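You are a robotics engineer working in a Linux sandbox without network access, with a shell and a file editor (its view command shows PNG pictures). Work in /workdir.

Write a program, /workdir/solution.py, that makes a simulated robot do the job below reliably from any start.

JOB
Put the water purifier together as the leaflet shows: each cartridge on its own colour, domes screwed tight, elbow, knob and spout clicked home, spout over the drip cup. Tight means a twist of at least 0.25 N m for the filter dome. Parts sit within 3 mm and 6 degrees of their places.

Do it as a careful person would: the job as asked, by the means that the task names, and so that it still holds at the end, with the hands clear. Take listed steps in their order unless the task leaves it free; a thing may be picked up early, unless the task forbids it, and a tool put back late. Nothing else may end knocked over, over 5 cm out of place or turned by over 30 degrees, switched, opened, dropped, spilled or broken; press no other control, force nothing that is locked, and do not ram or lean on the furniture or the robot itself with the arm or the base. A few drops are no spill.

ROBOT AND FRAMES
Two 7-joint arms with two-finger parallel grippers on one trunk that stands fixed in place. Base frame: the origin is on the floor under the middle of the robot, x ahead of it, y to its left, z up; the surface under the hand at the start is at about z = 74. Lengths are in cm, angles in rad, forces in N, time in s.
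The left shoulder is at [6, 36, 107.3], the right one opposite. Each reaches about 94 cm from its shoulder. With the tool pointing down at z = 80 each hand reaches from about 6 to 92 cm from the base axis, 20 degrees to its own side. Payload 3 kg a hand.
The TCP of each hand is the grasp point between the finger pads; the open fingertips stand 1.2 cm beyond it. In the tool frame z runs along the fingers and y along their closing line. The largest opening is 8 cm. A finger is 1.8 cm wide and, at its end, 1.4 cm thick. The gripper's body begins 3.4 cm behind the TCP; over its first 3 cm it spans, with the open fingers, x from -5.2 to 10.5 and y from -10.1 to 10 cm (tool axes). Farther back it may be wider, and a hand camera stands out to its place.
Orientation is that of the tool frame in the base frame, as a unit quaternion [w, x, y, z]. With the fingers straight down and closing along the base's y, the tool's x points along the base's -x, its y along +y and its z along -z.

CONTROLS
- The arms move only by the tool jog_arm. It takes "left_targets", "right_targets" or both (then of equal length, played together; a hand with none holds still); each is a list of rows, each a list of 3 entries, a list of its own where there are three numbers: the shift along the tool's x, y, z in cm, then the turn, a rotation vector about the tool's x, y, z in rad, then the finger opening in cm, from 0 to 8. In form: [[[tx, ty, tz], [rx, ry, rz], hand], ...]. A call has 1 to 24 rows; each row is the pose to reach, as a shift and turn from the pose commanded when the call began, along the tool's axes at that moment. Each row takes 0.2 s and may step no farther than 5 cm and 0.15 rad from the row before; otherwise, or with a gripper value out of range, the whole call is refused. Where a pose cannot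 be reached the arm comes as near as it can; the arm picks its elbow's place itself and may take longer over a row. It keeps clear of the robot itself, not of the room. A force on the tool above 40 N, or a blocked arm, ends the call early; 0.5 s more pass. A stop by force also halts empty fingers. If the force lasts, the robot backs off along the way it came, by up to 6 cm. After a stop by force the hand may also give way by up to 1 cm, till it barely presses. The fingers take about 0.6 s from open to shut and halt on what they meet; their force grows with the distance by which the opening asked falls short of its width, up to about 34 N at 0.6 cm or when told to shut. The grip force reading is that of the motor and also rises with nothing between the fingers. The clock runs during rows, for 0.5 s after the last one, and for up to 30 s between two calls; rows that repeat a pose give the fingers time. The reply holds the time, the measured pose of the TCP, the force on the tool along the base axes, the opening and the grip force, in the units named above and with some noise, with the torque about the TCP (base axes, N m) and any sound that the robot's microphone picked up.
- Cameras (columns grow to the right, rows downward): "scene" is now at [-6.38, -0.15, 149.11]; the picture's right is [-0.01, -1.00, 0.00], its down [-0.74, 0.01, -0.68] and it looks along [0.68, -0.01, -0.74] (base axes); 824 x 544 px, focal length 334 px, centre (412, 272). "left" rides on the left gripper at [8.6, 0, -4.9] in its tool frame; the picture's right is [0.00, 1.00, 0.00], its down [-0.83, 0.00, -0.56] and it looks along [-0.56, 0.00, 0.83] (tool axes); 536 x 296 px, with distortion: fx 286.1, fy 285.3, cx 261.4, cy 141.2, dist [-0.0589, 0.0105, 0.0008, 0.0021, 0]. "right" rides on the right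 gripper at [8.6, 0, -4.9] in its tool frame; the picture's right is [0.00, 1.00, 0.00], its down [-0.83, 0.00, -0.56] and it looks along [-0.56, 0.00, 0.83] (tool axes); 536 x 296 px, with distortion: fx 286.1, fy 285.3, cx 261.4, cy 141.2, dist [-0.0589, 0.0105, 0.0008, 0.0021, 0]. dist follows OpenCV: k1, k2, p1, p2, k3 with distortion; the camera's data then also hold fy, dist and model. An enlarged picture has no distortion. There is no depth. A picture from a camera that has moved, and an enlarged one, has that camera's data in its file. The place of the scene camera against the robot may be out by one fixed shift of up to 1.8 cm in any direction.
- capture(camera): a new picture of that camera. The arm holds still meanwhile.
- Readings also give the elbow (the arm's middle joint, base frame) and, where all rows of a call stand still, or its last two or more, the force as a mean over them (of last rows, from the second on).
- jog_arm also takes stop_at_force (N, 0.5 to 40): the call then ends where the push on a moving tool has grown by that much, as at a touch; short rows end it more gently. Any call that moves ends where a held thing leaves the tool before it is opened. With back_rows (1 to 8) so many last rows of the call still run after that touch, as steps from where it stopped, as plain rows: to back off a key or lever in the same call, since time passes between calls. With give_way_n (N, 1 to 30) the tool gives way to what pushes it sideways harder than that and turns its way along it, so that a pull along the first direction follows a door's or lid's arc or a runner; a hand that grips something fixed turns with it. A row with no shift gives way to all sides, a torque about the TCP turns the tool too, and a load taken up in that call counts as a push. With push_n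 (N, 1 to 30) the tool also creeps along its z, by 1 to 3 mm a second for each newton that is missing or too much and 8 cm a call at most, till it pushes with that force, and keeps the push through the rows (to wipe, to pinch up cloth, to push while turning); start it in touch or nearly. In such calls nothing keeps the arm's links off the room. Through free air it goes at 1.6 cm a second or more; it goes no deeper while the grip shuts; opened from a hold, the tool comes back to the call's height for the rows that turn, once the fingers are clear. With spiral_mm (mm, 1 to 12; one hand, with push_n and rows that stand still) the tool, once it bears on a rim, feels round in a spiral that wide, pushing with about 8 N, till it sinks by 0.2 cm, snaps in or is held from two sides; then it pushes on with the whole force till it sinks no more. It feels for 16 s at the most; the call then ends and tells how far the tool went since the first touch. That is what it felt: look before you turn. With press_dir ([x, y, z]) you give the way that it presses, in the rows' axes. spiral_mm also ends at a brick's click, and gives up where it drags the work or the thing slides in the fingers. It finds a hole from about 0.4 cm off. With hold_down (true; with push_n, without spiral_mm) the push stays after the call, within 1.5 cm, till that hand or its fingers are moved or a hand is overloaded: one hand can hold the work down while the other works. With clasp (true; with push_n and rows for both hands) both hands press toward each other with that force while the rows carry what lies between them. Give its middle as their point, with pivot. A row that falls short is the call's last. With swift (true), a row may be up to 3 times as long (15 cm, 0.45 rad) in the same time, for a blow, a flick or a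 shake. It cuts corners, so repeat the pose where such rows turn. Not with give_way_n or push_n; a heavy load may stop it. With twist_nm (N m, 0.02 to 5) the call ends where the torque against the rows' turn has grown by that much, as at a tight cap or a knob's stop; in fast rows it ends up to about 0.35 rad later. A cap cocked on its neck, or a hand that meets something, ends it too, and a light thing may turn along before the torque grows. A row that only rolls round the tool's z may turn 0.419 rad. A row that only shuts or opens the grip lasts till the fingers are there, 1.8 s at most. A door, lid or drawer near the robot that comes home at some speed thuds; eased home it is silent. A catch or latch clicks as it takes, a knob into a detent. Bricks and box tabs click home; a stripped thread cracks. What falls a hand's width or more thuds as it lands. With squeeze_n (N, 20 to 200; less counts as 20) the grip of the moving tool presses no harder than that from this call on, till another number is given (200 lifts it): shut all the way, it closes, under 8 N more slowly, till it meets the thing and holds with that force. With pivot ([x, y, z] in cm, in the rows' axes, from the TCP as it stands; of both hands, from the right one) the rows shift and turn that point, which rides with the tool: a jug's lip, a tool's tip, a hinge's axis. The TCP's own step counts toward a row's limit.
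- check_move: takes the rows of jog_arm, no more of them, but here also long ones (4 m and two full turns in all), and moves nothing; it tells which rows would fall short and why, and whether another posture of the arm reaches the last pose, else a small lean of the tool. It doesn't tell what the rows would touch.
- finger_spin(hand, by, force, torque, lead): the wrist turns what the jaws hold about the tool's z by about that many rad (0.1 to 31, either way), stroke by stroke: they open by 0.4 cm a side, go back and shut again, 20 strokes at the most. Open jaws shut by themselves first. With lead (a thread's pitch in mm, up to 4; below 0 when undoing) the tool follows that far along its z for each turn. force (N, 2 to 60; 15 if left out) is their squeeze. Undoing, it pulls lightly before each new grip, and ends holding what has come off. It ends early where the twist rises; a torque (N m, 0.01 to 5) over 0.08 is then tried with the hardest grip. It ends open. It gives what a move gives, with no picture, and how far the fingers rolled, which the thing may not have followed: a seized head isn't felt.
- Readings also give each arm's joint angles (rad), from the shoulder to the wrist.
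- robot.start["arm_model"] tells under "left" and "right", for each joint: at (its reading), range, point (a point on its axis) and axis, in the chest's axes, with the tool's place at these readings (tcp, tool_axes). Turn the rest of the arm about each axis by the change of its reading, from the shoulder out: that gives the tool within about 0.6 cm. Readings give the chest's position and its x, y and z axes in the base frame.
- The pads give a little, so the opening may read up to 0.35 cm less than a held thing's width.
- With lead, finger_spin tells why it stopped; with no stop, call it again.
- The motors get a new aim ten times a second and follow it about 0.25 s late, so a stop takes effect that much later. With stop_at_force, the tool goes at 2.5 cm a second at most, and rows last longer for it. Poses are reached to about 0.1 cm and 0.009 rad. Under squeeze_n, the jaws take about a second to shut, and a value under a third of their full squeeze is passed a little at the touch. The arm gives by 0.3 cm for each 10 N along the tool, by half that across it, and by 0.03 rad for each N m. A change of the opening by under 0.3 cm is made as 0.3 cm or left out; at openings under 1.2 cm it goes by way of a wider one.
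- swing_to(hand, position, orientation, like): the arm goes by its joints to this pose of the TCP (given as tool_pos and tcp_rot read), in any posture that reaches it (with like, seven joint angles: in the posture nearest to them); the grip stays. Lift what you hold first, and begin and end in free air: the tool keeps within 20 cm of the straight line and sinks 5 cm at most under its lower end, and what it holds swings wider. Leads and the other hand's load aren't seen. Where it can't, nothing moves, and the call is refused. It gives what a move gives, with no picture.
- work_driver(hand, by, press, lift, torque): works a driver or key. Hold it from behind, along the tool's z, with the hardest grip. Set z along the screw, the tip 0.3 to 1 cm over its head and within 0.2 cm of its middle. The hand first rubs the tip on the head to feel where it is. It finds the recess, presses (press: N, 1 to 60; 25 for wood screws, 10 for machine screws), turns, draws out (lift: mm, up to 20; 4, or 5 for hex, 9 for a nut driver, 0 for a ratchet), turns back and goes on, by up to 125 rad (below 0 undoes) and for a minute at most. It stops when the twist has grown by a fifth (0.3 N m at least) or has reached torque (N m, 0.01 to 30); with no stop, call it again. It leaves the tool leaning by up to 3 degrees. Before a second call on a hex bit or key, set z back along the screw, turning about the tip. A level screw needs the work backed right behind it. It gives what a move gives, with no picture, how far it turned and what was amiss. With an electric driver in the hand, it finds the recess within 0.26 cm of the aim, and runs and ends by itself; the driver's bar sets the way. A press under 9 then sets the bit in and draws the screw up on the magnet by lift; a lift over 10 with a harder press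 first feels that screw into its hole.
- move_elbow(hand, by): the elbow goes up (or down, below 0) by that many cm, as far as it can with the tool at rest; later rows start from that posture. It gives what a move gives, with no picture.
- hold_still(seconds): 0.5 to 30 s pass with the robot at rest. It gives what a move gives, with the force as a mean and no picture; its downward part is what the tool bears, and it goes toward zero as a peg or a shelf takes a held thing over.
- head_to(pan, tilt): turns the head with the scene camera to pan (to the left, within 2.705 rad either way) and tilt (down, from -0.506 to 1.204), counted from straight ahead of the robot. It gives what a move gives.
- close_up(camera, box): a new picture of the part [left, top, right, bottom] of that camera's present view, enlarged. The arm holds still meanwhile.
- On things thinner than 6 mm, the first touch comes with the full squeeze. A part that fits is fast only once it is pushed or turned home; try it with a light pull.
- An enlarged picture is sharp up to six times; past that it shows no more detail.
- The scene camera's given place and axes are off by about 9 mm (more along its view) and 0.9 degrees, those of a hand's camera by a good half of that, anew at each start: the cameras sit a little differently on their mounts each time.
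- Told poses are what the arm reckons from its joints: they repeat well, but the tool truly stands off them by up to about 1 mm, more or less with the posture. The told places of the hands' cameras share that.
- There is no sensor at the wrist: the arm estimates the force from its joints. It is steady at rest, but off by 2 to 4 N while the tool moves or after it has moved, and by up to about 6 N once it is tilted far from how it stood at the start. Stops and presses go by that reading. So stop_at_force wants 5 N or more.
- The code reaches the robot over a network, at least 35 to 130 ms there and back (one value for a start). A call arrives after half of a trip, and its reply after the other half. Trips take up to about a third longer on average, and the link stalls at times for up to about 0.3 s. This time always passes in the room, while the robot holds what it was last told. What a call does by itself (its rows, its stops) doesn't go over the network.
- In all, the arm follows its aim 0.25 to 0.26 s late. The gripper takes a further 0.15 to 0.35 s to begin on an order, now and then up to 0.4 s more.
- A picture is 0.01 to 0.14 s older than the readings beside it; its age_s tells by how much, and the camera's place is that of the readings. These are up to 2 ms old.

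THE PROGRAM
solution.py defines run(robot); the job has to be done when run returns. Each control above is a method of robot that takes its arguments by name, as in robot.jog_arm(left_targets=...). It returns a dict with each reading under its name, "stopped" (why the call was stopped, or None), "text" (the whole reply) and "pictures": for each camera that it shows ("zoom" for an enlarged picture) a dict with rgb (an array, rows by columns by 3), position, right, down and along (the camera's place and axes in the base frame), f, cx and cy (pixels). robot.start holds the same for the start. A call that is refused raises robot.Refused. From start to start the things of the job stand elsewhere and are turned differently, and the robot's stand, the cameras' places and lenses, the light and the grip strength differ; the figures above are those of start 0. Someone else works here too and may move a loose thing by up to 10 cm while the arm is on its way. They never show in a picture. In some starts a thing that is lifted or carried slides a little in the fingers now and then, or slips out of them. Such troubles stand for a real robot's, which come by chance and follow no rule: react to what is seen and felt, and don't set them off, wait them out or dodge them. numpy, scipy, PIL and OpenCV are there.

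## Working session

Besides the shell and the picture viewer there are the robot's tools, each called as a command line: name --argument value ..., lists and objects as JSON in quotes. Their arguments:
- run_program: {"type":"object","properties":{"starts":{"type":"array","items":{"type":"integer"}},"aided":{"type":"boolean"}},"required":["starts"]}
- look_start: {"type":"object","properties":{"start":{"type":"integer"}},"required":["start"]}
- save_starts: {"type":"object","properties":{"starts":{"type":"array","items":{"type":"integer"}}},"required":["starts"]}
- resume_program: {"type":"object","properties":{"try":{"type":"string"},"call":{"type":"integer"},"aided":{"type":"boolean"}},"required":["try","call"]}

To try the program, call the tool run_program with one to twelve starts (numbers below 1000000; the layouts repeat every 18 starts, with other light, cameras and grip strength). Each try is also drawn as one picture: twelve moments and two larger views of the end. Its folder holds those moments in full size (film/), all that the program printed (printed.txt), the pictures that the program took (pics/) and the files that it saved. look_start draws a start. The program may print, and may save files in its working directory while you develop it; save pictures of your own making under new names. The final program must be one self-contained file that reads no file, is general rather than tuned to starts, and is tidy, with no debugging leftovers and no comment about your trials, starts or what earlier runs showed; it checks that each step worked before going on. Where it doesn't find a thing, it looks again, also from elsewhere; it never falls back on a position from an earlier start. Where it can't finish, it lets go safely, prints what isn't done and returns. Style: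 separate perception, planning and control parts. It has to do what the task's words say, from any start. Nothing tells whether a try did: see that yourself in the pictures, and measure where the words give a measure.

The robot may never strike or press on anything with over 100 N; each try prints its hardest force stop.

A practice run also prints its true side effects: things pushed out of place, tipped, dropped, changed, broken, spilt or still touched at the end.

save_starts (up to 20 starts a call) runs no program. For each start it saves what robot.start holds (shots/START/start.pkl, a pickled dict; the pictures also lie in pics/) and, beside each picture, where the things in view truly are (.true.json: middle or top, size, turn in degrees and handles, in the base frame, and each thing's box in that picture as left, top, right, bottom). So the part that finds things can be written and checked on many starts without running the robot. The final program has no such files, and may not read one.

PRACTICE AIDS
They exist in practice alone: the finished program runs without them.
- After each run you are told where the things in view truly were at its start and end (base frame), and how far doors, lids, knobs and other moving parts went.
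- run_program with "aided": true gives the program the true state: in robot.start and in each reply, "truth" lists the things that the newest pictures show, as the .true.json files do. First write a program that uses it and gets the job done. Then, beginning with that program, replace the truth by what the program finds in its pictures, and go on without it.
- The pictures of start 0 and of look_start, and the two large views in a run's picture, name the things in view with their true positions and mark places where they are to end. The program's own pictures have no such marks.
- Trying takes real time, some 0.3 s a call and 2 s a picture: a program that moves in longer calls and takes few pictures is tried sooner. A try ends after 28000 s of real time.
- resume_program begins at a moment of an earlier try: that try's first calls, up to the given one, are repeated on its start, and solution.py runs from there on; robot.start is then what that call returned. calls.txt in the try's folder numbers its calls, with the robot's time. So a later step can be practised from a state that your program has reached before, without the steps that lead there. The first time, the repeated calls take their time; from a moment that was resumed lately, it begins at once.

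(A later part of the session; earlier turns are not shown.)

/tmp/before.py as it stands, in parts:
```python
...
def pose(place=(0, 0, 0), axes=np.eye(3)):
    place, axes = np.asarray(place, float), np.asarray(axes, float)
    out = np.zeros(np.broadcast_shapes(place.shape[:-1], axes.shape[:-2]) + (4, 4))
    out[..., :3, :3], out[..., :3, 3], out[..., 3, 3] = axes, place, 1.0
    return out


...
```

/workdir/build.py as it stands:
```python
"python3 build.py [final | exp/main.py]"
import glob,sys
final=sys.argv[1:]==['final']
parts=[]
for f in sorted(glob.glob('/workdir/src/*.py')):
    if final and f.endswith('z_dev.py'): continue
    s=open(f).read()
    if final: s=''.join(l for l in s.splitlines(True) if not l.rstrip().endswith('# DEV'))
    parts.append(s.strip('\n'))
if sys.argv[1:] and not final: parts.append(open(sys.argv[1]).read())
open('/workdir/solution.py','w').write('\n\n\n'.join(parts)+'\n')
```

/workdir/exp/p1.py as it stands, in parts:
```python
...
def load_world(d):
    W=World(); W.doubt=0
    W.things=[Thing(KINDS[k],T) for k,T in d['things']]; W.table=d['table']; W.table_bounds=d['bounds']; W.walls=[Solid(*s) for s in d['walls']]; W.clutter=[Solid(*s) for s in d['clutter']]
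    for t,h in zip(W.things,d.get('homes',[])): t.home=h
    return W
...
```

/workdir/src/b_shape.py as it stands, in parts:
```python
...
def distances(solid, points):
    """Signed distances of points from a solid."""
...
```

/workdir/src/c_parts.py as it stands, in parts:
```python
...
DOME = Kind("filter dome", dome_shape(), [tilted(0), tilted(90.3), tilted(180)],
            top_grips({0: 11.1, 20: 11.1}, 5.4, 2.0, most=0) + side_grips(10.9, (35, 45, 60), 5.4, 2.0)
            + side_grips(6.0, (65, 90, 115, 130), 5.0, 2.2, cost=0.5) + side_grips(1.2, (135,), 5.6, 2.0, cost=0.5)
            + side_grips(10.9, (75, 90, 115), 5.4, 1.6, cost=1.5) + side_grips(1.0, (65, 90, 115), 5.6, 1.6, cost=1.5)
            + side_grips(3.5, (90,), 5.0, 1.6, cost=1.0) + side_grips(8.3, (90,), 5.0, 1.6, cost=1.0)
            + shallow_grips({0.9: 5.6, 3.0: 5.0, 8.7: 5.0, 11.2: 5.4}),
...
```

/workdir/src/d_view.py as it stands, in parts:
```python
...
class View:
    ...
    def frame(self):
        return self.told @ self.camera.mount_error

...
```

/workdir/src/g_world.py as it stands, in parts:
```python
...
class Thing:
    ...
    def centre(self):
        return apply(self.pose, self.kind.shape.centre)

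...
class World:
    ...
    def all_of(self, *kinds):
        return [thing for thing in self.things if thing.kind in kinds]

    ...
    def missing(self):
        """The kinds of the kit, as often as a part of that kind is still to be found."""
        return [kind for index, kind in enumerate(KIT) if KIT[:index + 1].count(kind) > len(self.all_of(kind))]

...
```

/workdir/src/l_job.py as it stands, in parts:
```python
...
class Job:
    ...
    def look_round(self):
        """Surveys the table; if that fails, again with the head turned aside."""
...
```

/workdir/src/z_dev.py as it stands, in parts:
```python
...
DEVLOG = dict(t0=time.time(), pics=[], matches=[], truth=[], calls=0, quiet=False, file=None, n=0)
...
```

```bash
cd /workdir; sed -n 249,298p src/h_plan.py; cat exp/mc.py exp/p1.py exp/mcall.sh exp/t; cat exp/land.py exp/land.sh; cat exp/land_base.txt | tail -20
```

```text
    def ways_out(self, thing):
        """The shifts over the table by which the part gets to where it can be picked, each with a cost."""
        shifts, free = self.free_shifts(thing)
        costs = np.full(free.shape, np.inf)
        costs[free] = [min((pick.cost for pick in picks), default=np.inf)
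                       for picks in self.visits(thing, pose(shifts[free]) @ thing.pose, thing.kind.grips, every=2)]
        costs += (0.7 if thing.rolls else 0.3) * norm(shifts)
        return [(costs[way].min(), shifts[way, costs[way].argmin()]) for way in np.argsort(costs.min(1))[:4]
                if np.isfinite(costs[way].min())]

    def tiptoes(self, point):
        """Poses of the tool, turned and leaning in many ways, with the fingertips' lowest edge at a point."""
        leans = spin(np.radians([0, 15, -15, 22, -22, 30, -30, -35, 45, 55, 62]), EY)
        headings = pose(point, self.world.walls[0].frame[:3, :3]) @ spin(np.arange(24) * np.pi / 12)
        turns = headings[:, None] @ leans @ DOWN
        corners = np.multiply.outer(-0.9 * np.sign(np.round(turns[..., 2, 0], 3)), EX) + 1.2 * EZ
        return (turns @ pose(-corners)).reshape(-1, 4, 4)

    def draws(self, thing):
        """The moves that take a part over the table toward where it can be picked.

        What rolls is rolled under the shut fingertips; anything else is pinched between them and dragged.
        Where neither will do, the part is shoved from behind.
        """
        moves = []
        for cost, shift in self.ways_out(thing) if np.ptp(thing.hull[:, 2]) < 6.5 else ():
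            plumb = thing.core - 0.6 * thing.rolls * unit(shift) + np.arange(8, 0, -0.02)[:, None] * EZ
            top = plumb[np.argmax(gaps(plumb, 0.0, thing.solids) < 0)]
            if thing.rolls and abs(unit(shift) @ thing.pose[:3, 2]) < 0.5:
                tools = self.tiptoes(top + 0.5 * EZ)
                moves += self.slides(thing, tools, [SHUT] * len(tools), STROKE * unit(shift), cost, "stroke")
            for bite in () if thing.rolls else np.unique(np.minimum((1.3, 0.7), top[2] - TABLE_Z - 0.15)):
                tools, grips = self.pinches(thing, self.tiptoes(top - bite * EZ))
                moves += self.slides(thing, tools, grips, shift, cost - bite, "drag")
            moves += self.shoves(thing, min(norm(shift), 6) * unit(shift), cost + 6)
        return moves

    def shoves(self, thing, shift, cost=0.0):
        """The moves that shift a part by pushing it from behind with the shut fingertips."""
        way, low, high = unit(shift), thing.hull[:, 2].min(), thing.hull[:, 2].max()
        heights = np.unique(np.maximum([thing.core[2] - 0.5, high - 0.9], low + 0.25))
        tools = np.vstack([self.tiptoes((*thing.core[:2], height)) for height in heights])
        nearing, fingers = pose(np.arange(-10, 0, 0.25)[:, None, None] * way) @ tools, gripper_balls(0.0)[:FINGERS]
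        touches = gaps(apply(nearing, fingers[:, :3]), fingers[:, 3], thing.solids).min(-1) < 0
        tools = (pose(-RUN_UP * way) @ nearing[touches.argmax(0), np.arange(len(tools))])[touches.any(0)]
        return self.slides(thing, tools, [SHUT] * len(tools), shift + RUN_UP * way, cost, "shove") if len(tools) else []

    def nudges(self, thing):
        """Short shoves away from what stands round the part, for when no better place for it is known."""
        shifts, free = self.free_shifts(thing)
"Monte-Carlo of the tactics: mc.py layouts seeds ; seed 0 = no troubles"
from p1 import *
def free(W,t,T,g=0.2):
    h=apply(T,t.kind.shape.hull); return gaps(h,0.,W.obstacles(t)).min()>g and W.inset(h).min()>0.5 and not (abs((l:=apply(inverse(W.the(LEAFLET).pose),h))[:,0]).min()<22 and l[:,2].min()<0) and all(gaps(o.hull,0.,carried(T,t.kind.shape.solids)).min()>g for o in W.parts if o is not t)
def mc(n,seed,given=None):
    W=world_of(n); W.paint={0:'white',1:'black',2:'orange'}; S=State(); P=Planner(W,S); TT=Tactics(W,P); out=[]; t0=time.time(); N=0; worst=0
    rng=np.random.default_rng(seed*100+n)
    if n==1: W.things+=[Thing(GRID,pose((20.2,-61.3,74))),Thing(STOPPER,pose((21,-44,74))@STOPPER.rests[0])]
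    for i,k in enumerate(W.missing()): W.things.append(Thing(k,W.the(BASE).pose@pose((-12-8*i,-25.5,0))@k.rests[0]))
    W.clutter=[b for b in W.clutter if min(distances(b,t.centre) for t in W.parts)>1]
    if seed:
        for t in W.parts: t.pose=nudged(t.pose,np.r_[rng.normal(size=2)*.12,0,0,0,rng.normal()*.015],t.centre)
        W.walls[0]=W.walls[0]._replace(frame=W.walls[0].frame@pose((0,rng.normal()*.2,0)))
    ev={rng.integers(0,17):'move',rng.integers(0,17):'move',rng.integers(0,17):'drop'} if seed else {}
    if given: W,P,TT=given; S=P.state; ev={}; first=TT.open_steps()[0]
    for si,step in enumerate(TT.steps):
        if given and step is not first: continue
        s=step.kind.name[-5:]+':'; plain=True
        if si in ev:
            t=TT.loose(step.kind)[0] if rng.random()<.7 or ev[si]=='drop' else TT.loose()[rng.integers(len(TT.loose()))]
            for _ in range(200):
                if ev[si]=='move': a=rng.random()*6.3; T=pose(rng.uniform(4,10)*np.array([np.cos(a),np.sin(a),0]))@t.pose; T=raised(T,74-apply(T,t.kind.shape.hull)[:,2].min())
                else: c=t.centre+rng.random()*(W.the(BASE).centre-t.centre)+rng.normal(size=3)*7; T=pose((*c[:2],74))@spin(rng.random()*6.3)@t.kind.rests[rng.integers(len(t.kind.rests))]
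                if free(W,t,T) and not (ev[si]=='move' and t.kind.plug and abs(t.pose[2,2])>.9): t.pose=T; s+='(%s %s)'%(ev[si],t.kind.name[-5:]); break
        for k in range(20):
            goal=TT.goal_of(step); t1=time.time(); m=TT.next_move(step,goal); worst=max(worst,time.time()-t1)
            if m is None or k==19:
                t=TT.loose(step.kind)[0]; plain=False
                if not given: pickle.dump(dict(things=[(x.kind.name,x.pose) for x in W.things],homes=[x.home and [y is x.home for y in TT.steps].index(True) for x in W.things],table=W.table,bounds=W.table_bounds,walls=[tuple(x) for x in W.walls],clutter=[tuple(x) for x in W.clutter]),open(f'/workdir/runs/mc/{n}_{seed}_{si}.pkl','wb'))
                s+='%s#%d(picks %d ends %d at %s tilt %d)'%('LOOP' if m else 'FAIL',si,len(P.picks(t)),len(P.visits(t,goal.release[None],[g for g in t.kind.grips if g.final])[0]),t.centre.round(),180-lean(t.pose)); break
            t,pick,b=m.thing,m.visit,m.berth; N+=1; S.q[pick.hand]=pick.posture; S.busy_hand=pick.hand
            if t.kind is not step.kind: s+='[%s]'%t.kind.name[-5:]; plain=False
            if m.skill=='stroke': s+='~%d'%lean(pick.tool); t.pose=blend(t.pose,b.rest,[rng.uniform(.35,.7)])[0]; plain=False; P.failed.append(pick.tool); continue
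            if m.skill in ('drag','shove'): s+=m.skill.upper()+'%d/%.0f'%(lean(pick.tool),norm(b.rest[:3,3]-t.pose[:3,3])); t.pose=b.rest; plain=False; continue
            if t.kind is BASE: s+='HAUL%.1f'%norm(b.rest[:3,3]-t.pose[:3,3]); W.move(t,b.rest); continue
            s+='%s%d%s'%(pick.hand[0],lean(pick.tool),'' if b is goal else 'H' if b.seat else 'T')
            if b is goal: break
            t.pose=b.rest
        t.pose=goal.rest; t.home=step
        if not plain or k>2 or given: out.append(s)
    print(n,seed,'%.0fs max%.0f %dm'%(time.time()-t0,worst,N),' '.join(out),flush=True)
if __name__=='__main__':
    os.makedirs('/workdir/runs/mc',exist_ok=True)
    if sys.argv[1]=='again':
        for f in sorted(glob.glob('/workdir/runs/mc/*.pkl'))[int(sys.argv[2])::2]: print(f[17:],end=' '); mc(0,0,end('mc',f.split('/')[-1]))
        sys.exit()
    for seed in eval(sys.argv[2]):
        for n in eval(sys.argv[1]): mc(n,seed)
"offline planner test on the surveyed worlds"
from data import *
KINDS={k.name:k for k in KIT+[BASE,BOARD,BLOCK,LEAFLET]}
class State:
    def __init__(s): s.arms=ARMS; s.loads={h:None for h in HANDS}; s.busy_hand='right'; s.q={h:PARKED.copy() for h in HANDS}
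    def posture(s,h): return s.q[h]
def world_of(n):
    d=pickle.load(open(f'/workdir/exp/world{n}.pkl','rb')); W=World(); W.doubt=0
    W.things=[Thing(KINDS[k],T) for k,T in d['things']]; W.table=d['table']; W.table_bounds=d['bounds']; W.walls=[Solid(*s) for s in d['walls']]; W.clutter=[Solid(*s) for s in d['clutter']]
    return W
def lean(T): return int(np.degrees(np.arccos(np.clip(-T[2,2],-1,1))))
def test(n,stop=None,noise=0):
    W=world_of(n); W.paint={0:'white',1:'black',2:'orange'}; S=State(); P=Planner(W,S); TT=Tactics(W,P); out=[]; t0=time.time(); N=0
    rng=np.random.default_rng(noise)
    for t in W.parts:
        if noise: t.pose=nudged(t.pose,np.r_[rng.normal(size=2)*.08,0,0,0,rng.normal()*.01],t.centre)
    for i,k in enumerate(W.missing()): W.things.append(Thing(k,W.the(BASE).pose@pose((-12-8*i,-25.5,0))@k.rests[0]))
    for si,step in enumerate(TT.steps):
        s=step.kind.name[-5:]+':'; plain=True
        for k in range(16):
            goal=TT.goal_of(step); m=TT.next_move(step,goal)
            if m is None:
                t=[t for t in TT.loose() if t.kind is step.kind][0]; plain=False
                if stop and stop in t.kind.name: return W,P,TT,t,goal
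                s+='FAIL(picks %d ends %d at %s tilt %d)'%(len(P.picks(t)),len(P.visits(t,goal.release[None],[g for g in t.kind.grips if g.final])[0]),t.centre.round(),180-lean(t.pose)); break
            if os.environ.get('V'): print('%.0f'%(time.time()-t0),step.kind.name,'|',m.thing.kind.name,m.thing.centre.round(),m.berth.rest[:3,3].round(),'%.0f'%m.cost,m.visit.grip is TIPS,flush=True)
            t,pick,b=m.thing,m.visit,m.berth; N+=1; S.q[pick.hand]=pick.posture; S.busy_hand=pick.hand
            if t.kind is not step.kind: s+='[%s]'%t.kind.name[-5:]; plain=False
            if k==0: s+='%.0f'%m.cost
            if pick.grip is TIPS:
                s+='~%d'%lean(pick.tool); t.pose=blend(t.pose,b.rest,[.5 if t.kind is DOME else .9])[0]; plain=False; continue
            if t.kind is BASE: s+='HAUL%.1f'%norm(b.rest[:3,3]-t.pose[:3,3]); W.move(t,b.rest); continue
            s+='%s%d%s'%(pick.hand[0],lean(pick.tool),'' if b is goal else 'H' if b.seat else 'T')
            if pick.cost>6: s+='!%.0f'%pick.cost; plain=False
            if b is goal: break
            t.pose=b.rest
        else: s+='LOOP'; plain=False; t=[t for t in TT.loose() if t.kind is step.kind][0]
        t.pose=goal.rest; t.home=step
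        if not plain or k>2: out.append(s)
    print(n,'%.0fs %d moves'%(time.time()-t0,N),' '.join(out),flush=True)
def load_world(d):
    W=World(); W.doubt=0
    W.things=[Thing(KINDS[k],T) for k,T in d['things']]; W.table=d['table']; W.table_bounds=d['bounds']; W.walls=[Solid(*s) for s in d['walls']]; W.clutter=[Solid(*s) for s in d['clutter']]
    for t,h in zip(W.things,d.get('homes',[])): t.home=h
    return W
def load_view(run,n):
    d=pickle.load(open(glob.glob(f'/workdir/runs/{run}*/v/{n:03d}.pkl')[0],'rb')); d['rgb']=cv2.imdecode(d['jpg'],1); cam=Camera(); cam.mount_error=d['mount']; cam.table_tone=d['tone']
    S=State(); S.q=d['q']; W=load_world(d['world']); return View(d,cam,body_of(d,d['cam'])),W,S,d
def end(run,name='end.pkl'):
    W=load_world(pickle.load(open(glob.glob(f'/workdir/runs/{run}*/{name}')[0],'rb'))); W.paint={0:'white',1:'black',2:'orange'}; S=State(); P=Planner(W,S); TT=Tactics(W,P)
    for t in W.things: t.home=None if t.home is None else TT.steps[t.home]
    return W,P,TT
def nm(t): return '%s%s'%(t.kind.name[-5:],t.centre[:2].round().astype(int).tolist())
def trace():
    depth=[0]
    for cls,name in ((Tactics,'clearing'),(Tactics,'aside'),(Planner,'transfer'),(Planner,'draws')):
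        def wrap(f,name=name):
            def g(self,part,*a,**k):
                t0=time.time(); print('  '*depth[0]+name,nm(part),getattr(a[0],'__name__','') if a else ''); depth[0]+=1; r=f(self,part,*a,**k); depth[0]-=1
                print('  '*depth[0]+'->',(len(r) if isinstance(r,list) else r and (nm(r.thing),round(r.cost,1))),'%.0fs'%(time.time()-t0)); return r
            g.__name__=name; return g
        setattr(cls,name,wrap(getattr(cls,name)))
if __name__=='__main__':
    for n in eval(sys.argv[1]): test(n,noise=int(sys.argv[2]) if len(sys.argv)>2 else 0)
export OMP_NUM_THREADS=1 OPENBLAS_NUM_THREADS=1; cd /workdir/exp
python3 mc.py "range(0,18,2)" "$1" > /tmp/a.txt 2>&1 &
python3 mc.py "range(1,18,2)" "$1" > /tmp/b.txt 2>&1; wait; cat /tmp/a.txt /tmp/b.txt
#!/bin/bash
# t: runs stdin as python in exp/
export OMP_NUM_THREADS=1 OPENBLAS_NUM_THREADS=1; cd /workdir/exp; f=$(mktemp -p /workdir/exp tmp_XXXX.py); cat > $f; python3 $f "$@"; rm $f
"awkward landings: land.py make | test part [kind regex]"
from p1 import *
import re
def stage(n,si):
    W=world_of(n); W.paint={0:'white',1:'black',2:'orange'}; S=State(); P=Planner(W,S); TT=Tactics(W,P)
    for i,k in enumerate(W.missing()): W.things.append(Thing(k,W.the(BASE).pose@pose((-12-8*i,-25.5,0))@k.rests[0]))
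    W.clutter=[b for b in W.clutter if min(distances(b,t.centre) for t in W.parts)>1]
    for step in TT.steps[:si]:
        t=TT.loose(step.kind)[0]; t.pose=TT.goal_of(step).rest; t.home=step
    return W,P,TT,TT.loose(TT.steps[si].kind)[0]
def settle(W,t,T,rng):
    sh=t.kind.shape; hull=np.vstack([hull_points(s,.8) for s in sh.solids]); hull=hull[spread_over(150,len(hull))]; c=apply(T,sh.balance)
    ob=[s for s in W.obstacles(t) if distances(s,np.array([*c[:2],77]))<sh.size+6]
    def gap(F): h=apply(F,hull); return np.minimum(h[...,2].min(-1)-74,np.min([distances(s,h).min(-1) for s in ob],0) if ob else 9)
    F=raised(T,np.arange(22,-1,-.1)); g=gap(F); T=F[np.argmax(g<0)-1]
    for s in np.geomspace(.5,.04,110):
        F=nudged(T,rng.normal(size=(40,6))*s*np.r_[.6,.6,.7,[1/sh.size]*2,.3/sh.size]*rng.random((40,1)),apply(T,sh.balance)); z=np.where(gap(F)>-.02,apply(F,sh.balance)[:,2],1e9)
        if z.min()<apply(T,sh.balance)[2]: T=F[z.argmin()]
    return T
if __name__=='__main__':
  part=int(sys.argv[2])
  if sys.argv[1]=='make':
    out=[]
    for n in range(part,18,2):
        rng=np.random.default_rng(n)
        for si in (1,2,4,5,5,6,8,9,10,11,11,12,13,14,15,16):
            W,P,TT,t=stage(n,si); g=TT.goal_of(TT.steps[si]).rest[:3,3]
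            for _ in range(9):
                c=g+rng.random()**2*(t.centre-g)+rng.normal(size=3)*5
                T=settle(W,t,pose((*c[:2],74))@spin(rng.random()*6.3)@t.kind.rests[1 if t.kind.shape.size>4 else rng.integers(len(t.kind.rests))],rng)
                if apply(T,t.kind.shape.hull)[:,2].min()<77.5 and W.inset(apply(T,t.kind.shape.centre))>1: out.append((n,si,T)); break
    pickle.dump(out,open(f'land{part}.pkl','wb'))
  else:
    for i,(n,si,T) in enumerate(pickle.load(open(f'land{part}.pkl','rb'))):
        W,P,TT,t=stage(n,si); t.pose=T; s=''; t0=time.time()
        if not re.search(sys.argv[3] if len(sys.argv)>3 else '',f'{part}:{i} '+t.kind.name): continue
        for k in range(8):
            if P.picks(t): m=P.transfer(t,TT.goal_of(TT.steps[si])); s+='ok' if m else 'NOWAY'; break
            m=TT.room_for(t)
            if not m: m=TT.clearing(t,Planner.nudges); s+='n'
            if m and m.skill=='shove': P.failed.append(m.visit.tool)
            if not m: s+='FAIL'; break
            s+=m.skill[0]+('' if m.thing is t else '*')+' '
            m.thing.pose=blend(t.pose,m.berth.rest,[.55])[0] if m.skill=='stroke' and m.thing is t else m.berth.rest
            if m.skill=='shove': t.pose=settle(W,t,t.pose,np.random.default_rng(k)) if m.thing is t else t.pose
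        else: s+='FAILOOP'
        print(f'{part}:{i}',n,si,t.kind.name.split()[-1],apply(inverse(W.the(BASE).pose),apply(T,t.kind.shape.centre)).round(1).tolist(),180-lean(T),s,'%.0fs'%(time.time()-t0),flush=True)
export OMP_NUM_THREADS=1 OPENBLAS_NUM_THREADS=1; cd /workdir/exp
python3 land.py $1 0 "$2" > /tmp/la.txt 2>&1 &
python3 land.py $1 1 "$2" > /tmp/lb.txt 2>&1; wait; cat /tmp/la.txt /tmp/lb.txt > /tmp/land.txt
1:124 15 13 elbow [-6.5, 0.1, 3.7] 90 FAIL 1s
1:125 15 14 cup [15.6, -4.3, 2.7] 123 ok 5s
1:126 15 15 grid [23.1, -16.2, 1.8] 149 ok 3s
1:127 15 16 spout [-2.9, -3.6, 4.1] 100 FAIL 4s
1:128 17 1 ring [-5.7, -10.4, 1.8] 37 ok 0s
1:129 17 2 ring [-0.8, 5.1, 4.0] 21 FAIL 0s
1:130 17 4 cartridge [-12.6, 16.6, 1.8] 91 FAIL 0s
1:131 17 5 cartridge [-23.7, -13.7, 1.8] 91 ok 2s
1:132 17 5 cartridge [4.8, -11.2, 3.6] 62 ok 0s
1:133 17 6 stopper [-22.2, 7.5, 3.5] 180 ok 8s
1:134 17 8 stopper [16.7, -0.8, 1.2] 45 d c* ok 9s
1:135 17 9 dome [-6.0, 0.2, 5.5] 91 ok 2s
1:136 17 10 dome [7.9, 9.2, 5.5] 91 ok 1s
1:137 17 11 dome [17.1, 5.6, 4.4] 110 ok 4s
1:138 17 11 dome [15.2, 9.5, 5.2] 60 ok 4s
1:139 17 12 knob [-10.2, -14.8, 1.6] 176 ok 6s
1:140 17 13 elbow [-21.4, -3.8, 0.9] 91 ok 5s
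1:141 17 14 cup [5.2, -1.1, 3.9] 175 ok 6s
1:142 17 15 grid [21.7, -6.9, 1.1] 1 ok 1s
1:143 17 16 spout [-29.2, -1.8, 1.3] 100 ok 1s
```

```bash
cd /workdir; for d in runs/*_start*; do s=${d##*start}; if [ $((s % 18)) -eq 8 ] || [ $((s % 18)) -eq 11 ]; then echo $d $((s%18)) $(ls $d | tr '\n' ' '); fi; done
```

```text
runs/013_start26 8 calls.txt film.png pics.pkl printed.txt solution.py
runs/014_start29 11 calls.txt film.png pics.pkl printed.txt solution.py
runs/018_start44 8 calls.txt film.png log.txt m printed.txt solution.py v world.pkl
runs/018_start47 11 calls.txt film.png log.txt m printed.txt solution.py v world.pkl
runs/034_start62 8 calls.txt end.pkl film film.png log.txt m pics printed.txt solution.py v world.pkl
runs/035_start83 11 calls.txt end.pkl film film.png log.txt m pics printed.txt solution.py v world.pkl
runs/036_start98 8 calls.txt end.pkl film film.png log.txt m pics printed.txt solution.py v world.pkl
runs/041_start134 8 calls.txt end.pkl film film.png log.txt m pics printed.txt solution.py v world.pkl
runs/041_start137 11 calls.txt end.pkl film film.png log.txt m pics printed.txt solution.py v world.pkl
runs/047_start206 8 calls.txt film film.png pics printed.txt solution.py
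runs/047_start209 11 calls.txt film film.png pics printed.txt solution.py
```

```bash
cd /workdir; grep PLAN runs/041_start134/log.txt | cut -c1-150 | grep -i "dome\|base"; grep PLAN runs/036_start98/log.txt | cut -c1-150 | grep -i "dome\|base"; cat exp/main_survey.py; ./exp/t <<'EOF'
from p1 import *
for r in ['018_start44','034_start62','036_start98','041_start134']:
    W=load_world(pickle.load(open(f'/workdir/runs/{r}/world.pkl','rb')))
    d=[t for t in W.all_of(DOME) if abs(t.pose[2,2])<.5][0]
    print(r,[round(float(distances(w,d.centre)),2) for w in W.walls],d.centre.round(2),d.pose[:3,2].round(2),np.round(W.table_bounds,1),np.degrees(np.arctan2(W.walls[0].frame[1,0],W.walls[0].frame[0,0])).round(2))
EOF
```

```text
 487 PLAN sealing ring | purifier base 1.6 right grip 49 lean 20 haul ([70.5, 2.7, 74.0], None) clock 208.2
 571 PLAN sealing ring | filter dome 21.4 right grip 0 lean 0 carry ([44.2, 30.0, 74.0], None) clock 246.3
 679 PLAN sealing ring | filter dome 13.4 left grip 1 lean 20 carry ([57.3, 43.6, 74.0], None) clock 299.5
1801 PLAN filter dome | filter dome 1.0 left grip 0 lean 0 carry goal clock 801.5
2214 PLAN filter dome | filter dome 2.1 left grip 0 lean 0 carry goal clock 923.6
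2449 PLAN filter dome | filter dome 1.2 left grip 0 lean 0 carry goal clock 1025.2
2936 PLAN filter dome | filter dome 17.1 right grip 22 lean 15 carry ([60.1, 28.9, 76.8], None) clock 1166.3
3030 PLAN filter dome | filter dome 8.3 right grip 8 lean 30 carry ([41.3, 33.4, 74.0], None) clock 1210.5
3110 PLAN filter dome | filter dome 2.8 right grip 0 lean 0 carry goal clock 1248.6
 328 PLAN sealing ring | purifier base 1.6 right grip 49 lean 20 haul ([70.6, 2.7, 74.0], None) clock 160.9
 421 PLAN sealing ring | filter dome 21.2 right grip 0 lean 0 carry ([42.6, 29.4, 74.0], None) clock 209.7
 498 PLAN sealing ring | filter dome 14.5 left grip 5 lean 45 carry ([57.6, 43.5, 74.0], None) clock 257.1
1342 PLAN filter dome | filter dome 0.9 left grip 0 lean 0 carry goal clock 737.6
1684 PLAN filter dome | filter dome 2.4 left grip 0 lean 0 carry goal clock 853.3
2082 PLAN filter dome | filter dome 16.5 right grip 22 lean 15 carry ([51.2, 40.8, 76.8], None) clock 985.5
2165 PLAN filter dome | filter dome 7.5 right grip 7 lean 31 carry ([69.9, -29.7, 74.0], None) clock 1029.4
2231 PLAN filter dome | filter dome 2.2 right grip 0 lean 0 carry goal clock 1066.0
def run(robot):
    rig, world = Rig(robot), World(); DEVLOG['world'] = world
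    planner = Planner(world, rig); sight = Sight(rig, world, planner)
    try:
        sight.survey()
    except Exception as e:
        import traceback; say(traceback.format_exc()); print('EXC', repr(e))
    pickle.dump(dump_world(world), open('world.pkl', 'wb'))
    import resource; print('%.0f s %d MB' % (time.time() - DEVLOG['t0'], resource.getrusage(resource.RUSAGE_SELF).ru_maxrss / 1024), 'pics', DEVLOG['n'], 'missing', [k.name for k in world.missing()], 'mirages', len(world.mirages), world.paint)
018_start44 [5.3, 38.49] [ 82.49 -29.14  76.77] [0.59 0.8  0.  ] [[ 42.5 -53.5]
 [111.5  75.2]] 13.98
034_start62 [6.39, 38.43] [ 82.3  -29.13  76.8 ] [ 0.6   0.8  -0.02] [[ 42.5 -53.8]
 [111.2  75.2]] 13.7
036_start98 [6.29, 38.8] [ 82.36 -29.1   76.77] [ 0.59  0.81 -0.01] [[ 42.5 -54. ]
 [111.5  75.2]] 13.65
041_start134 [6.33, 38.54] [ 82.36 -29.05  76.78] [ 0.59  0.81 -0.01] [[ 42.2 -53.8]
 [111.2  75.2]] 13.89
```

```bash
cd /workdir; cat src/j_sight.py
```

```text
# ======================================================================================
# Perception: choosing where to look, and keeping the world up to date
# ======================================================================================

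BASE_MARKS = np.array([frame[:3, 3] for frame in (*NECKS, ELBOW_SOCKET, SPOUT_SOCKET, KNOB_STEM, CUP_RIM)])
WORK_AREA = np.array([(x, y, z) for x in (-58, 45) for y in (-36, 32) for z in (0, 8)])      # round the base
ON_THE_TABLE = np.array([1, 1, 0.01, 3e-4, 3e-4, 0.1])       # how the base's pose may be off, for each cm of shift


class Sight:
    """Finds things with all three cameras."""

    def __init__(self, rig, world, planner):
        self.rig, self.world, self.planner = rig, world, planner

    # ---- Views ----

    def go_and_look(self, points, distance, hands=HANDS, earlier=(), then=None, thing=None, apart=0.6):
        """Takes a hand to where it sees the points well; returns that hand."""
        choices = []
        for hand in sorted(hands, key=lambda hand: hand != self.rig.busy_hand):
            if not choices or choices[0][0] > 2.5:
                marks = points[spread_over(9, len(points))]
                cost, posture = self.planner.viewpoint(hand, marks, distance, earlier, then, thing, apart)
                choices.append((cost + 1.5 * (hand != self.rig.busy_hand), hand, posture))
        _, hand, posture = min(choices, key=lambda choice: choice[0])
        if posture is None:
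            raise Setback("no place to look from")
        self.rig.travel(self.planner, hand, posture)
        return hand

    def focus(self, views, thing):
        """Lets everything but the thing hide what lies behind it in the views."""
        held = [solid for hand, load in self.rig.loads.items() if load
                for solid in carried(self.rig.tool(hand) @ load.frame, load.thing.kind.shape.solids)]
        return [view.cover(self.world.obstacles(thing, *self.planner.held_things()), held) for view in views]

    def close_views(self, thing, visit=None):
        """Views of a part from two sides, taken on the way to a visit if one is planned."""
        hands, then, views = [visit.hand] if visit else HANDS, visit and visit.posture, []
        for _ in range(2):
            try:
                hands = [self.go_and_look(thing.hull, 14 + 1.5 * thing.kind.shape.size, hands, views, then, thing)]
            except Setback:
                if not views:
                    raise
                break
            views += self.focus([self.rig.hand_view(hands[0], thing.hull, 2.5)], thing)
        return views

    # ---- The base and the cameras ----

    def find_fixtures(self):
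        """Finds the base, the leaflet and the table in a wide view."""
        world, view = self.world, self.rig.scene_view()
        if view.table_tone is None:
            view.learn_table_tone(flat_grid((40, -35), (85, 35), 1, TABLE_Z).reshape(-1, 3))
        world.things = [thing for thing in world.things if thing.kind is not LEAFLET]
        if not (world.the(BASE) or find_fixture(world, BASE, view)):
            raise Setback("the purifier's base is not in sight")
        find_fixture(world, LEAFLET, view)
        find_table(world, view)
        return view

    def measure_base(self, hand, doubt, calibrating=False):
        """Measures the base from several sides. While calibrating, that also tells how the hand's camera sits."""
        world, camera = self.world, self.rig.cameras[hand] if calibrating else None
        base, views, close_ups, seen = world.the(BASE), [], [], []
        spread = ON_THE_TABLE * (3.0 if doubt else 0.04)
        for distance in (30, 22, 22, 24, 26, 28):
            self.go_and_look(apply(base.pose, BASE_MARKS), distance, [hand], views, apart=1.0)
            view = self.rig.hand_view(hand)
            if view.table_tone is None:
                view.cover(claimed=world.solids()).learn_table_tone(world.table_points(0.7, 3))
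            views += self.focus([view], base)
            match = best_fit(BASE.shape, self.guesses_round(base, max(doubt, 0.5)), [view],
                             (0.3, 0.3, 0.3, 0.008, 0.008, 0.015), 3)
            log_match("calibrate", BASE, match, [view])  # DEV
            marks = apply(match.pose, BASE_MARKS)
            marks = marks[view.shows(marks)]
            if match.score < LIKELY or not len(marks):
                continue
            marks = marks[np.argsort(view.project(marks)[0][:, 0])]
            for mark in marks[np.unique([0, len(marks) // 2, len(marks) - 1])]:
                close_ups += self.focus([self.rig.hand_view(hand, mark[None], 4.5)], base)
                near = refine(BASE.shape, match.pose, close_ups[-1:], (0.1, 0.1, 0.1, 0.002, 0.002, 0.004),
                              reaches=(0.12, 0.08))
                seen.append(sightings(BASE.shape, near, close_ups[-1], 0.06))
            prior, doubt = pose((*base.pose[:2, 3], TABLE_Z), turn(turn_vector(base.pose[:3, :3])[2] * EZ)), 1.0
            world.move(base, adjust(BASE.shape, base.pose, seen, prior, spread, 1.0, camera))
            if len(close_ups) >= (11 if calibrating else 5):
                world.move(base, refine(BASE.shape, base.pose, close_ups, spread, prior, (0.12, 0.08, 0.06), camera))
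                log_match("calibrated", BASE, judged(BASE.shape, base.pose, close_ups), close_ups)  # DEV
                if camera: say("mount", offset_of(camera.mount_error, np.eye(4), np.zeros(3)).round(3), "rms", [round(float(np.median(np.abs(misses(base.pose, s)))), 3) for s in seen])  # DEV
                world.doubt = 0.0
                return
        raise Setback(f"the {hand} camera does not show the base well")

    def hands_by_nearness(self, thing):
        return sorted(HANDS, key=lambda hand: norm(self.rig.arms[hand].shoulder - thing.centre))

    def guesses_round(self, thing, reach):
        """The thing's pose, shifted and turned on its support by up to about that much."""
        shifts = flat_grid((-reach, -reach), (reach, reach), 0.4).reshape(-1, 3)
        turns = np.outer(np.linspace(-1, 1, 2 * int(reach) + 1) * 0.025 * int(reach), EZ)
        return nudged(thing.pose, np.array([(*shift, *twist) for shift in shifts for twist in turns]), thing.centre)

    def calibrate_scene(self, view):
        """Puts the scene camera right by the base, whose pose is known."""
        base = self.world.the(BASE)
        match = best_fit(BASE.shape, self.guesses_round(base, 6.0), [view], (0.4, 0.4, 0.5, 0.01, 0.01, 0.02), 2)
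        seen = sightings(BASE.shape, match.pose, view, 0.1)
        adjust(BASE.shape, base.pose, [seen], base.pose, np.zeros(6), 3, view.camera)
        refine(BASE.shape, base.pose, [view], np.zeros(6), camera=view.camera)
        log_match("scene", BASE, judged(BASE.shape, base.pose, [view]), [view])  # DEV

    def survey(self):
        """The first look round: fixtures, cameras and parts."""
        world = self.world
        world.things, world.doubt = [], FIRST_DOUBT
        with suppress(Setback):
            self.find_fixtures()
        self.rig.park(self.planner)
        world.things = []
        self.find_fixtures()
        mosaic = self.rig.mosaic(apply(world.the(BASE).pose, WORK_AREA))
        wide = self.rig.scene_view()
        for hand in self.hands_by_nearness(world.the(BASE)):
            self.measure_base(hand, 1.5 * world.doubt, calibrating=True)
        self.calibrate_scene(mosaic)
        world.things = [world.the(BASE)]
        find_fixture(world, LEAFLET, wide)
        find_table(world, wide)
        for kind in (BOARD, BLOCK):
            find_fixture(world, kind, mosaic)
        self.read_paint(mosaic)
        find_parts(world, mosaic)
        fit_wall(world, mosaic)
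        self.complete(mosaic)
        world.clutter = clutter_in(world, wide)

    def read_paint(self, view):
        """Reads which colour is painted round each neck."""
        base, tones = self.world.the(BASE), []
        circle = apply(spin(np.linspace(0, 2 * np.pi, 60)), np.array([np.mean(PAINT_RADII), 0, DECK - NECKS[0][2, 3]]))
        for neck in NECKS:
            values, seen = view.cover(base.solids).tones_at(apply(base.pose @ neck, circle))
            tones.append(np.median(values[seen] if seen.any() else values, 0))
        brightness, warmth, _ = np.transpose(tones)
        orange = int(warmth.argmax())
        black, white = sorted(set(range(3)) - {orange}, key=lambda index: brightness[index])
        self.world.paint = {black: "black", white: "white", orange: "orange"}

    # ---- Parts ----

    def verify(self):
        """Checks the doubtful parts from close by; tells whether all of them were there."""
        count = len(self.world.parts)
        for part in self.world.parts:
            if part.score < SURE and not self.inspect(part):
                self.world.discard(part)
        return len(self.world.parts) == count

    def search(self, view, fallen, amid_clutter=False):
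        """Enters and checks the missing parts that the view shows; tells whether the kit is whole then."""
        for _ in range(3):
            find_parts(self.world, view, fallen, amid_clutter)
            if self.verify():
                break
        return not self.world.missing()

    def complete(self, view, fallen=False):
        """Enters the missing parts that the view shows, and looks from above for the rest."""
        world, base = self.world, self.world.the(BASE)
        spots = world.table_points(3.0, 1.0)
        spots = spots[(np.abs(apply(inverse(base.pose), spots) - WORK_AREA.mean(0)) < np.ptp(WORK_AREA, axis=0)).all(1)
                      & (norm(spots - base.centre) < 62)]
        unseen = np.where(view.cover(world.obstacles()).shows(spots + EZ / 2), 0.1, 1.0)
        unseen *= np.where(np.min([distances(solid, spots + 0.2 * EZ) for solid in world.solids()], 0) > 0, 1, 0.1)
        unseen *= ramp(norm(spots - base.centre), 75, 35)
        near, views = norm(spots[:, None] - spots) < 13, [view]
        for _ in range(14):
            if self.search(views[-1], fallen):
                return
            patch = near[(near @ unseen).argmax()]
            with suppress(Setback):
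                views.append(self.rig.hand_view(self.go_and_look(spots[patch], 32), spots[patch], 4))
                unseen[views[-1].cover(world.obstacles()).shows(spots + EZ / 2)] *= 0.05
            unseen[patch] *= 0.2
        for view in reversed(views):
            if self.search(view, fallen, amid_clutter=True):
                return

    def review(self):
        """Checks from afar where everything is, and finds again what has moved."""
        world = self.world
        self.rig.park(self.planner)
        mosaic = self.rig.mosaic(apply(world.the(BASE).pose, WORK_AREA))
        for kind in (BASE, BOARD, BLOCK):
            fixture = world.the(kind)
            if fixture is None or fixture.score < SURE or self.contradicts(mosaic, fixture):
                find_fixture(world, kind, mosaic)
                if kind is BASE:
                    self.measure_base(self.hands_by_nearness(fixture)[0], 1.0)
                    fixture.score = 1.0
        for part in world.parts:
            if self.contradicts(mosaic, part, 0.25 if part.home else 0.4):
                part.score = 0.0
            if part.home and part.score < SURE:
                self.check_seat(part)
        world.mirages = []
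        self.complete(mosaic, fallen=True)

    def inspect(self, thing, visit=None):
        """Measures a part's pose in two close views; tells whether it was there."""
        views = self.close_views(thing, visit)
        match = local_fit(self.world, thing, views)
        log_match("inspect", thing.kind, match, views)  # DEV
        if not borne_out(thing.kind, match, views):
            return False
        thing.pose, thing.score = match.pose, 1.0
        self.world.clutter = [box for box in self.world.clutter if distances(box, thing.centre) > 1.0]
        return True

    def refresh(self, thing, visit):
        """Measures a part on the way to a visit, and any other that seems to have moved."""
        thing.score = 0.0
        self.inspect(thing, visit)
        self.watch(self.rig.busy_hand)
        for part in self.world.parts:
            if part.score < SURE and (part is thing or not self.inspect(part)):
                raise Setback(f"the {part.kind.name} is not where it was")

    def watch(self, hand):
        """Takes a wide look, and comes to doubt the loose parts that it should show and does not."""
        view, held = self.rig.hand_view(hand), self.planner.held_things()
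        for part in self.world.parts:
            if not part.home and part not in held and norm(part.centre - view.eye) < 50:
                match = judged(part.kind.shape, part.pose, self.focus([view], part), 0.25)
                if match.share > 0.6 and match.score < .25: say('watch', DEVLOG['n'], part.kind.name, '%.2f' % match.score)  # DEV
                if match.share > 0.6 and match.score < 0.4 * LIKELY:
                    part.score = 0.0

    # ---- Checks ----

    def match_in(self, views, thing, spread=0.15):
        """How a thing's pose fits the views, once it has been put right a little."""
        shape, sway = thing.kind.shape, spread / thing.kind.shape.size
        match = judged(shape, refine(shape, thing.pose, self.focus(views, thing), np.repeat([spread, sway], 3)), views)
        log_match("glance", thing.kind, match, views, thing.pose)  # DEV
        return match

    def contradicts(self, view, thing, tolerance=0.4):
        """Whether the view shows the thing's place, and the thing is not there."""
        shape, match = thing.kind.shape, self.match_in([view], thing)
        absent = match.score < 0.7 * LIKELY and snugness(shape, match.pose, [view]) < 0.5
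        return match.share > 0.3 and (absent or norm(apply(match.pose, shape.centre) - thing.centre) > tolerance)

    def confirm(self, hand, thing):
        """Makes sure that a thing is still where it was measured."""
        if self.contradicts(self.rig.hand_view(hand, thing.hull), thing):
            thing.score = 0.0
            raise Setback(f"the {thing.kind.name} has moved")

    def check_seat(self, part):
        """Measures a fitted part against the base from two sides; if it is off its place, it counts as loose again."""
        base, shape, views = self.world.the(BASE), part.kind.shape, self.close_views(part)
        self.measure_seat(self.rig.busy_hand, base, np.array([*part.centre[:2], TABLE_Z + DECK]))
        match = seated_fit(shape, part.pose, self.focus(views, part))
        offset = misplacement(shape, match.pose, part.pose)
        log_match("check", part.kind, match, views, part.pose)  # DEV
        astray = norm(offset[:3]) > 0.3 or norm(offset[3:]) > np.radians(6)
        if match.share > 0.4 and (astray or snugness(shape, match.pose, views) < 0.4):
            part.home, part.pose, part.score = None, match.pose, 0.0
        else:
            part.score = 1.0

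    def measure_load(self, hand):
        """Measures how the part sits in the fingers."""
        load, tool = self.rig.loads[hand], self.rig.tool(hand)
        shape = load.thing.kind.shape
        view = self.rig.hand_view(hand, apply(tool @ load.frame, shape.hull))
        view.told = inverse(tool) @ view.told
        match = held_fit(shape, load.frame, view)
        log_match("in hand", load.thing.kind, match, [view], load.frame)  # DEV
        if snugness(shape, match.pose, [view]) > 0.4:
            self.rig.loads[hand] = load._replace(frame=match.pose)

    def measure_seat(self, hand, seat, around):
        """Measures a seat round a point, as the hand sees it past its load; a fitted part, by way of the base."""
        view = self.rig.hand_view(hand, around + flat_grid((-3, -3), (3, 3), 3).reshape(-1, 3), 3)
        fixture = self.world.the(BASE) if seat.home else seat
        frame = slid_fit(fixture.kind.shape, fixture.pose, self.focus([view], fixture))
        log_match("seat", fixture.kind, judged(fixture.kind.shape, frame, [view]), [view], fixture.pose)  # DEV
        self.world.move(fixture, frame)
        if seat.home:
            before = seat.pose  # DEV
            seat.pose = play_fit(seat.kind.shape, frame @ seat.home.place, self.focus([view], seat))
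            log_match("seat", seat.kind, judged(seat.kind.shape, seat.pose, [view]), [view], before)  # DEV
```

```bash
cd /workdir; cat > exp/main_survey.py <<'EOF'
def run(robot):
    job = Job(robot); job.look_round(); world = job.world
    print('%.0f s' % (time.time() - DEVLOG['t0']), 'pics', DEVLOG['n'], 'missing', [k.name for k in world.missing()], 'mirages', len(world.mirages), world.paint)
EOF
python3 build.py exp/main_survey.py; grep -n "^def \|^class \|    def " src/g_world.py; sed -n '/^def find_table/,/^def clutter_in/p' src/g_world.py
```

```text
12:class Thing:
15:    def __init__(self, kind, frame, score=1.0):
20:    def solids(self):
24:    def hull(self):
28:    def centre(self):
32:    def core(self):
38:    def rolls(self):
43:def flat_grid(low, high, step, z=0.0):
48:class World:
49:    def __init__(self):
57:    def all_of(self, *kinds):
60:    def the(self, kind):
64:    def parts(self):
67:    def missing(self):
71:    def discard(self, part):
75:    def doubt_all_under(self, thing):
80:    def move(self, thing, frame):
87:    def solids(self, *without):
90:    def obstacles(self, *without):
94:    def tall_obstacles(self):
97:    def table_top(self, height=0.0):
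100:    def slab(self, *without):
104:    def ceiling(self, *without):
109:    def holes(self):
113:    def perches(self, kind, step):
120:    def table_points(self, step, margin=0.0):
124:    def inset(self, points):
128:    def overlap(self, kind, frames, *without):
136:class Ground:
141:    def __init__(self, world):
148:    def rested(self, shape, frame, spots):
168:def colour_mask(view, colour, reach):
175:def rough_guesses(kind, rests, view, spots, step, ground=None, count=20000):
200:def fixture_spread(kind):
205:def find_fixture(world, kind, view):
225:def find_table(world, view):
231:    def outline(heading):
251:def fit_wall(world, view):
267:def sunken(kind, frame):
272:def borne_out(kind, match, views, slack=0.0):
278:def resting_fit(kind, guesses, views, count=4):
290:def find_parts(world, view, fallen=False, amid_clutter=False):
324:def local_fit(world, thing, views):
342:def slips(frame, reach):
350:def held_fit(shape, frame, view):
361:def seated_fit(shape, place, views):
369:def slid_fit(shape, frame, views):
378:def play_fit(shape, place, views):
385:def clutter_in(world, view, least_area=0):
def find_table(world, view):
    """Fits the table's outline. Walls are taken to stand along its edges, but for the front one."""
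    grid = flat_grid((5, -110), (135, 90), 0.5, TABLE_Z).reshape(-1, 3)
    tones, seen = view.cover(claimed=world.solids()).tones_at(grid)
    worth = np.where(seen, likeness(view, tones, COLOURS.index("table")) - 0.4, -0.02)

    def outline(heading):
        places = grid[:, :2] @ turn(heading * EZ)[:2, :2]
        bounds, total = np.array([(45.0, -15.0), (75.0, 25.0)]), 0
        for axis in (0, 1, 0, 1):
            within = (places[:, 1 - axis] > bounds[0, 1 - axis]) & (places[:, 1 - axis] < bounds[1, 1 - axis])
            sums = np.cumsum(np.bincount(((places[within, axis] + 200) * 4).astype(int), worth[within], 1600))
            last = np.argmax(sums - np.minimum.accumulate(sums))
            first = np.argmin(sums[:last + 1])
            bounds[:, axis], total = np.array([first + 1, last + 1]) / 4 - 200, sums[last] - sums[first]
        return total, heading, bounds

    heading = max(outline(heading)[:2] for heading in np.arange(-0.6, 0.6, 0.04))[1]
    _, heading, bounds = max((outline(heading + change) for change in np.arange(-0.04, 0.04, 0.004)),
                             key=lambda o: o[0])
    world.table, world.table_bounds = pose((0, 0, TABLE_Z)) @ spin(heading), bounds
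    (_, right), (back, left) = bounds
    world.walls = [cuboid((-100, right - 30, -30), (back + 30, right, 150), world.table),
                   cuboid((back, right - 30, -30), (back + 30, left + 100, 150), world.table)]


def fit_wall(world, view):
    """Puts the side wall exactly on the line where the table's hue ends."""
    (front, right), (back, _) = world.table_bounds
    grid = flat_grid((front + 2, right - 3), (back - 5, right + 2), 0.05)[::8]
    tones, seen = view.cover(claimed=world.solids()).tones_at(apply(world.table, grid))
    hues = cv2.blur(tones[..., 1:] * (1, 4), (3, 5))
    steps = np.minimum(norm(np.roll(hues, 3, 1) - np.roll(hues, -3, 1)), 0.4)
    steps *= cv2.erode(seen.astype(np.uint8), np.ones((5, 9), np.uint8))
    ends = np.array(list(itertools.product(range(5, grid.shape[1] - 5), repeat=2)))
    lines = np.round(np.linspace(*ends.T, len(grid))).astype(int)
    first, last = ends[np.take_along_axis(steps, lines, 1).sum(0).argmax()]
    along = grid[-1, last] - grid[0, first]
    seam = world.table @ pose(grid[0, first]) @ spin(np.arctan2(along[1], along[0]))
    world.walls[0] = cuboid((-150, -30, -30), (150, -SEAM, 150), seam)


def sunken(kind, frame):
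    """Whether a part at this pose would reach into the table."""
    return apply(frame, kind.shape.hull)[:, 2].min() < TABLE_Z - 0.6


def borne_out(kind, match, views, slack=0.0):
    """Whether the views bear a match out. Bare metal that does not stand upright is easily seen where there is none."""
    least = 1.15 if kind in BARE_METAL and match.pose[2, 2] < 0.95 else 0.82
    return match.score + snugness(kind.shape, match.pose, views) > least - slack


def resting_fit(kind, guesses, views, count=4):
    """The best match near the rest poses; the part is taken to lie otherwise only if that fits much better."""
    sway = min(0.2, 0.8 / kind.shape.size)
    match = best_fit(kind.shape, guesses, views, (0.3, 0.3, 0.02, 0.1 * sway, 0.1 * sway, 0.12), count)
    for _ in range(3 if match.score > 0.2 else 0):
        leaning = best_fit(kind.shape, match.pose[None], views, (0.25, 0.25, 0.25, sway, sway, 0.1))
        if leaning.score < 1.1 * match.score or sunken(kind, leaning.pose):
            break
        match = leaning
    return match


def find_parts(world, view, fallen=False, amid_clutter=False):
    """Looks for the parts that are missing, the clearest first, and enters them."""
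    step, base, ground, guesses = 0.5, world.the(BASE), Ground(world), {}
    spots = world.table_points(step, -1.0)
    spots = spots[(norm(spots - base.centre) < 70) & (np.abs(view.project(spots)[0] - (view.width / 2, view.height / 2))
                                                      < (0.6 * view.width, 0.7 * view.height)).all(1)]
    spots = spots[fallen | (distances(base.solids[0], spots + EZ) > 0.5)]
    for least in (SURE, (SURE + LIKELY) / 2, LIKELY) if len(spots) else ():
        for kind in world.missing():
            claimed = [solid for part in world.parts for solid in part.solids]
            claimed += [cylinder(1.3, -1.4, 0, base.pose @ ELBOW_SOCKET)]
            if kind in BARE_METAL:
                claimed += [solid for leaflet in world.all_of(LEAFLET) for solid in leaflet.solids]
                claimed += [] if amid_clutter else clutter_in(world, view, 120)
            view.cover(world.solids(*world.parts) + world.walls, claimed)
            if kind not in guesses:
                frames = rough_guesses(kind, kind.rests if fallen else kind.usual_rests, view, spots, step, ground)
                frames = np.concatenate([frames, *world.perches(kind, 0.12) * (fallen or kind.plug)])
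                values = scores(kind.shape, frames, [view], 0.4)[0] if len(frames) else np.zeros(0)
                guesses[kind] = frames[np.argsort(-values)[:1500]]
            frames = guesses[kind][world.overlap(kind, guesses[kind]) < 0.3]
            for other in world.all_of(kind) + [mirage for mirage in world.mirages if mirage.kind is kind]:
                frames = frames[norm(apply(frames, kind.shape.centre) - other.centre) > 2.0]
            if len(frames):
                match = resting_fit(kind, frames, [view], 6)
                log_match("find", kind, match, [view])  # DEV
                if match.score < least or match.share < 0.4 or world.overlap(kind, match.pose) > 0.5:
                    continue
                if kind not in BARE_METAL:
                    world.things.append(Thing(kind, match.pose, match.score))
                elif borne_out(kind, match, [view], 0.2):
                    world.things.append(Thing(kind, match.pose, LIKELY))


def local_fit(world, thing, views):
    """The best match for a part near where it is thought to be, however it rests."""
    kind, shape, ground = thing.kind, thing.kind.shape, Ground(world)
    sway = min(0.25, 0.8 / shape.size)
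    free = best_fit(shape, thing.pose[None], views, (0.3, 0.3, 0.25, sway, sway, sway))
    spots = flat_grid(thing.centre - 1.2, thing.centre + 1.2, 0.4, TABLE_Z).reshape(-1, 3)
    choices = [] if sunken(kind, free.pose) else [(free.score / 1.1, free)]
    for rests, odds in ((kind.usual_rests, 1.0), (kind.rests[len(kind.usual_rests):], 0.7)):
        guesses = [ground.rested(shape, frame, spots) for rest in rests
                   for frame in kind.headings(rest, min(0.25, 0.7 / shape.size)) @ rest]
        guesses += [frames for frames in world.perches(kind, 0.08)
                    if odds == 1 and norm((frames[0] - thing.pose)[:3, 3]) < 3]
        if guesses:
            match = resting_fit(kind, np.concatenate(guesses), views)
            choices.append((match.score * odds, match))
    return max(choices, key=lambda choice: choice[0])[1]


def slips(frame, reach):
    """The poses of a part between the pads, which let it shift along them and turn about their closing line."""
    shifts = np.arange(-reach, reach + 0.3, 0.25)
    steps = [(x, 0, z, 0, tip, 0)
             for x in shifts[:-1] for z in shifts[shifts > -0.6] for tip in np.linspace(-0.3, 0.3, 13)]
    return nudged(frame, np.array(steps), np.zeros(3))


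def held_fit(shape, frame, view):
    """The match of a part in the fingers; only where it fits badly is it looked for far from its expected pose."""
    spread = np.array([0.12, 0.04, 0.12, 0.015, 0.04, 0.015])
    near = wary_fit(shape, frame, slips(frame, 1.0), [view], spread, spread * (2, 1, 2, 1, 5, 1))
    worth = closeness(shape, near.pose, [view])
    if worth > 0.5:
        return near
    far = best_fit(shape, slips(frame, min(2.5, shape.size / 2)), [view], np.repeat([0.2, 0.04], 3))
    return far if closeness(shape, far.pose, [view]) > worth + 0.15 else near


def seated_fit(shape, place, views):
    """The match of a part that should sit at a place, but may stand higher, beside it or askew."""
    shifts = np.vstack([flat_grid((-1.2, -1.2), (1.2, 1.2), 0.3, z).reshape(-1, 3) for z in np.arange(0, 2, 0.3)])
    sway = min(0.2, 0.6 / shape.size)
    askew = best_fit(shape, pose(shifts) @ place, views, (0.25, 0.25, 0.25, sway, sway, sway)).pose
    return wary_fit(shape, place, np.array([askew]), views, np.repeat([0.12, 0.02], 3), np.repeat([0.6, sway], 3))


def slid_fit(shape, frame, views):
    """The pose of a fixture that may have slid a little; the old one if the views do not show it well."""
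    fits = [refine(shape, frame, views, SLIDE)]
    if snugness(shape, fits[0], views) < 0.7:
        fits += [refine(shape, pose(shift) @ frame, views, SLIDE) for shift in 0.35 * SIDEWAYS]
    best = max(fits, key=lambda fit: snugness(shape, fit, views) + 0.08 * (fit is fits[0]))
    return best if snugness(shape, best, views) > 0.6 else frame


def play_fit(shape, place, views):
    """The pose of a part that stands at a place with some play."""
    starts = [place, *(pose(0.2 * SIDEWAYS) @ place)]
    fits = [refine(shape, start, views, SLIDE, reaches=(0.15, 0.1, 0.06)) for start in starts]
    return max(fits, key=lambda fit: closeness(shape, fit, views))


def clutter_in(world, view, least_area=0):
```

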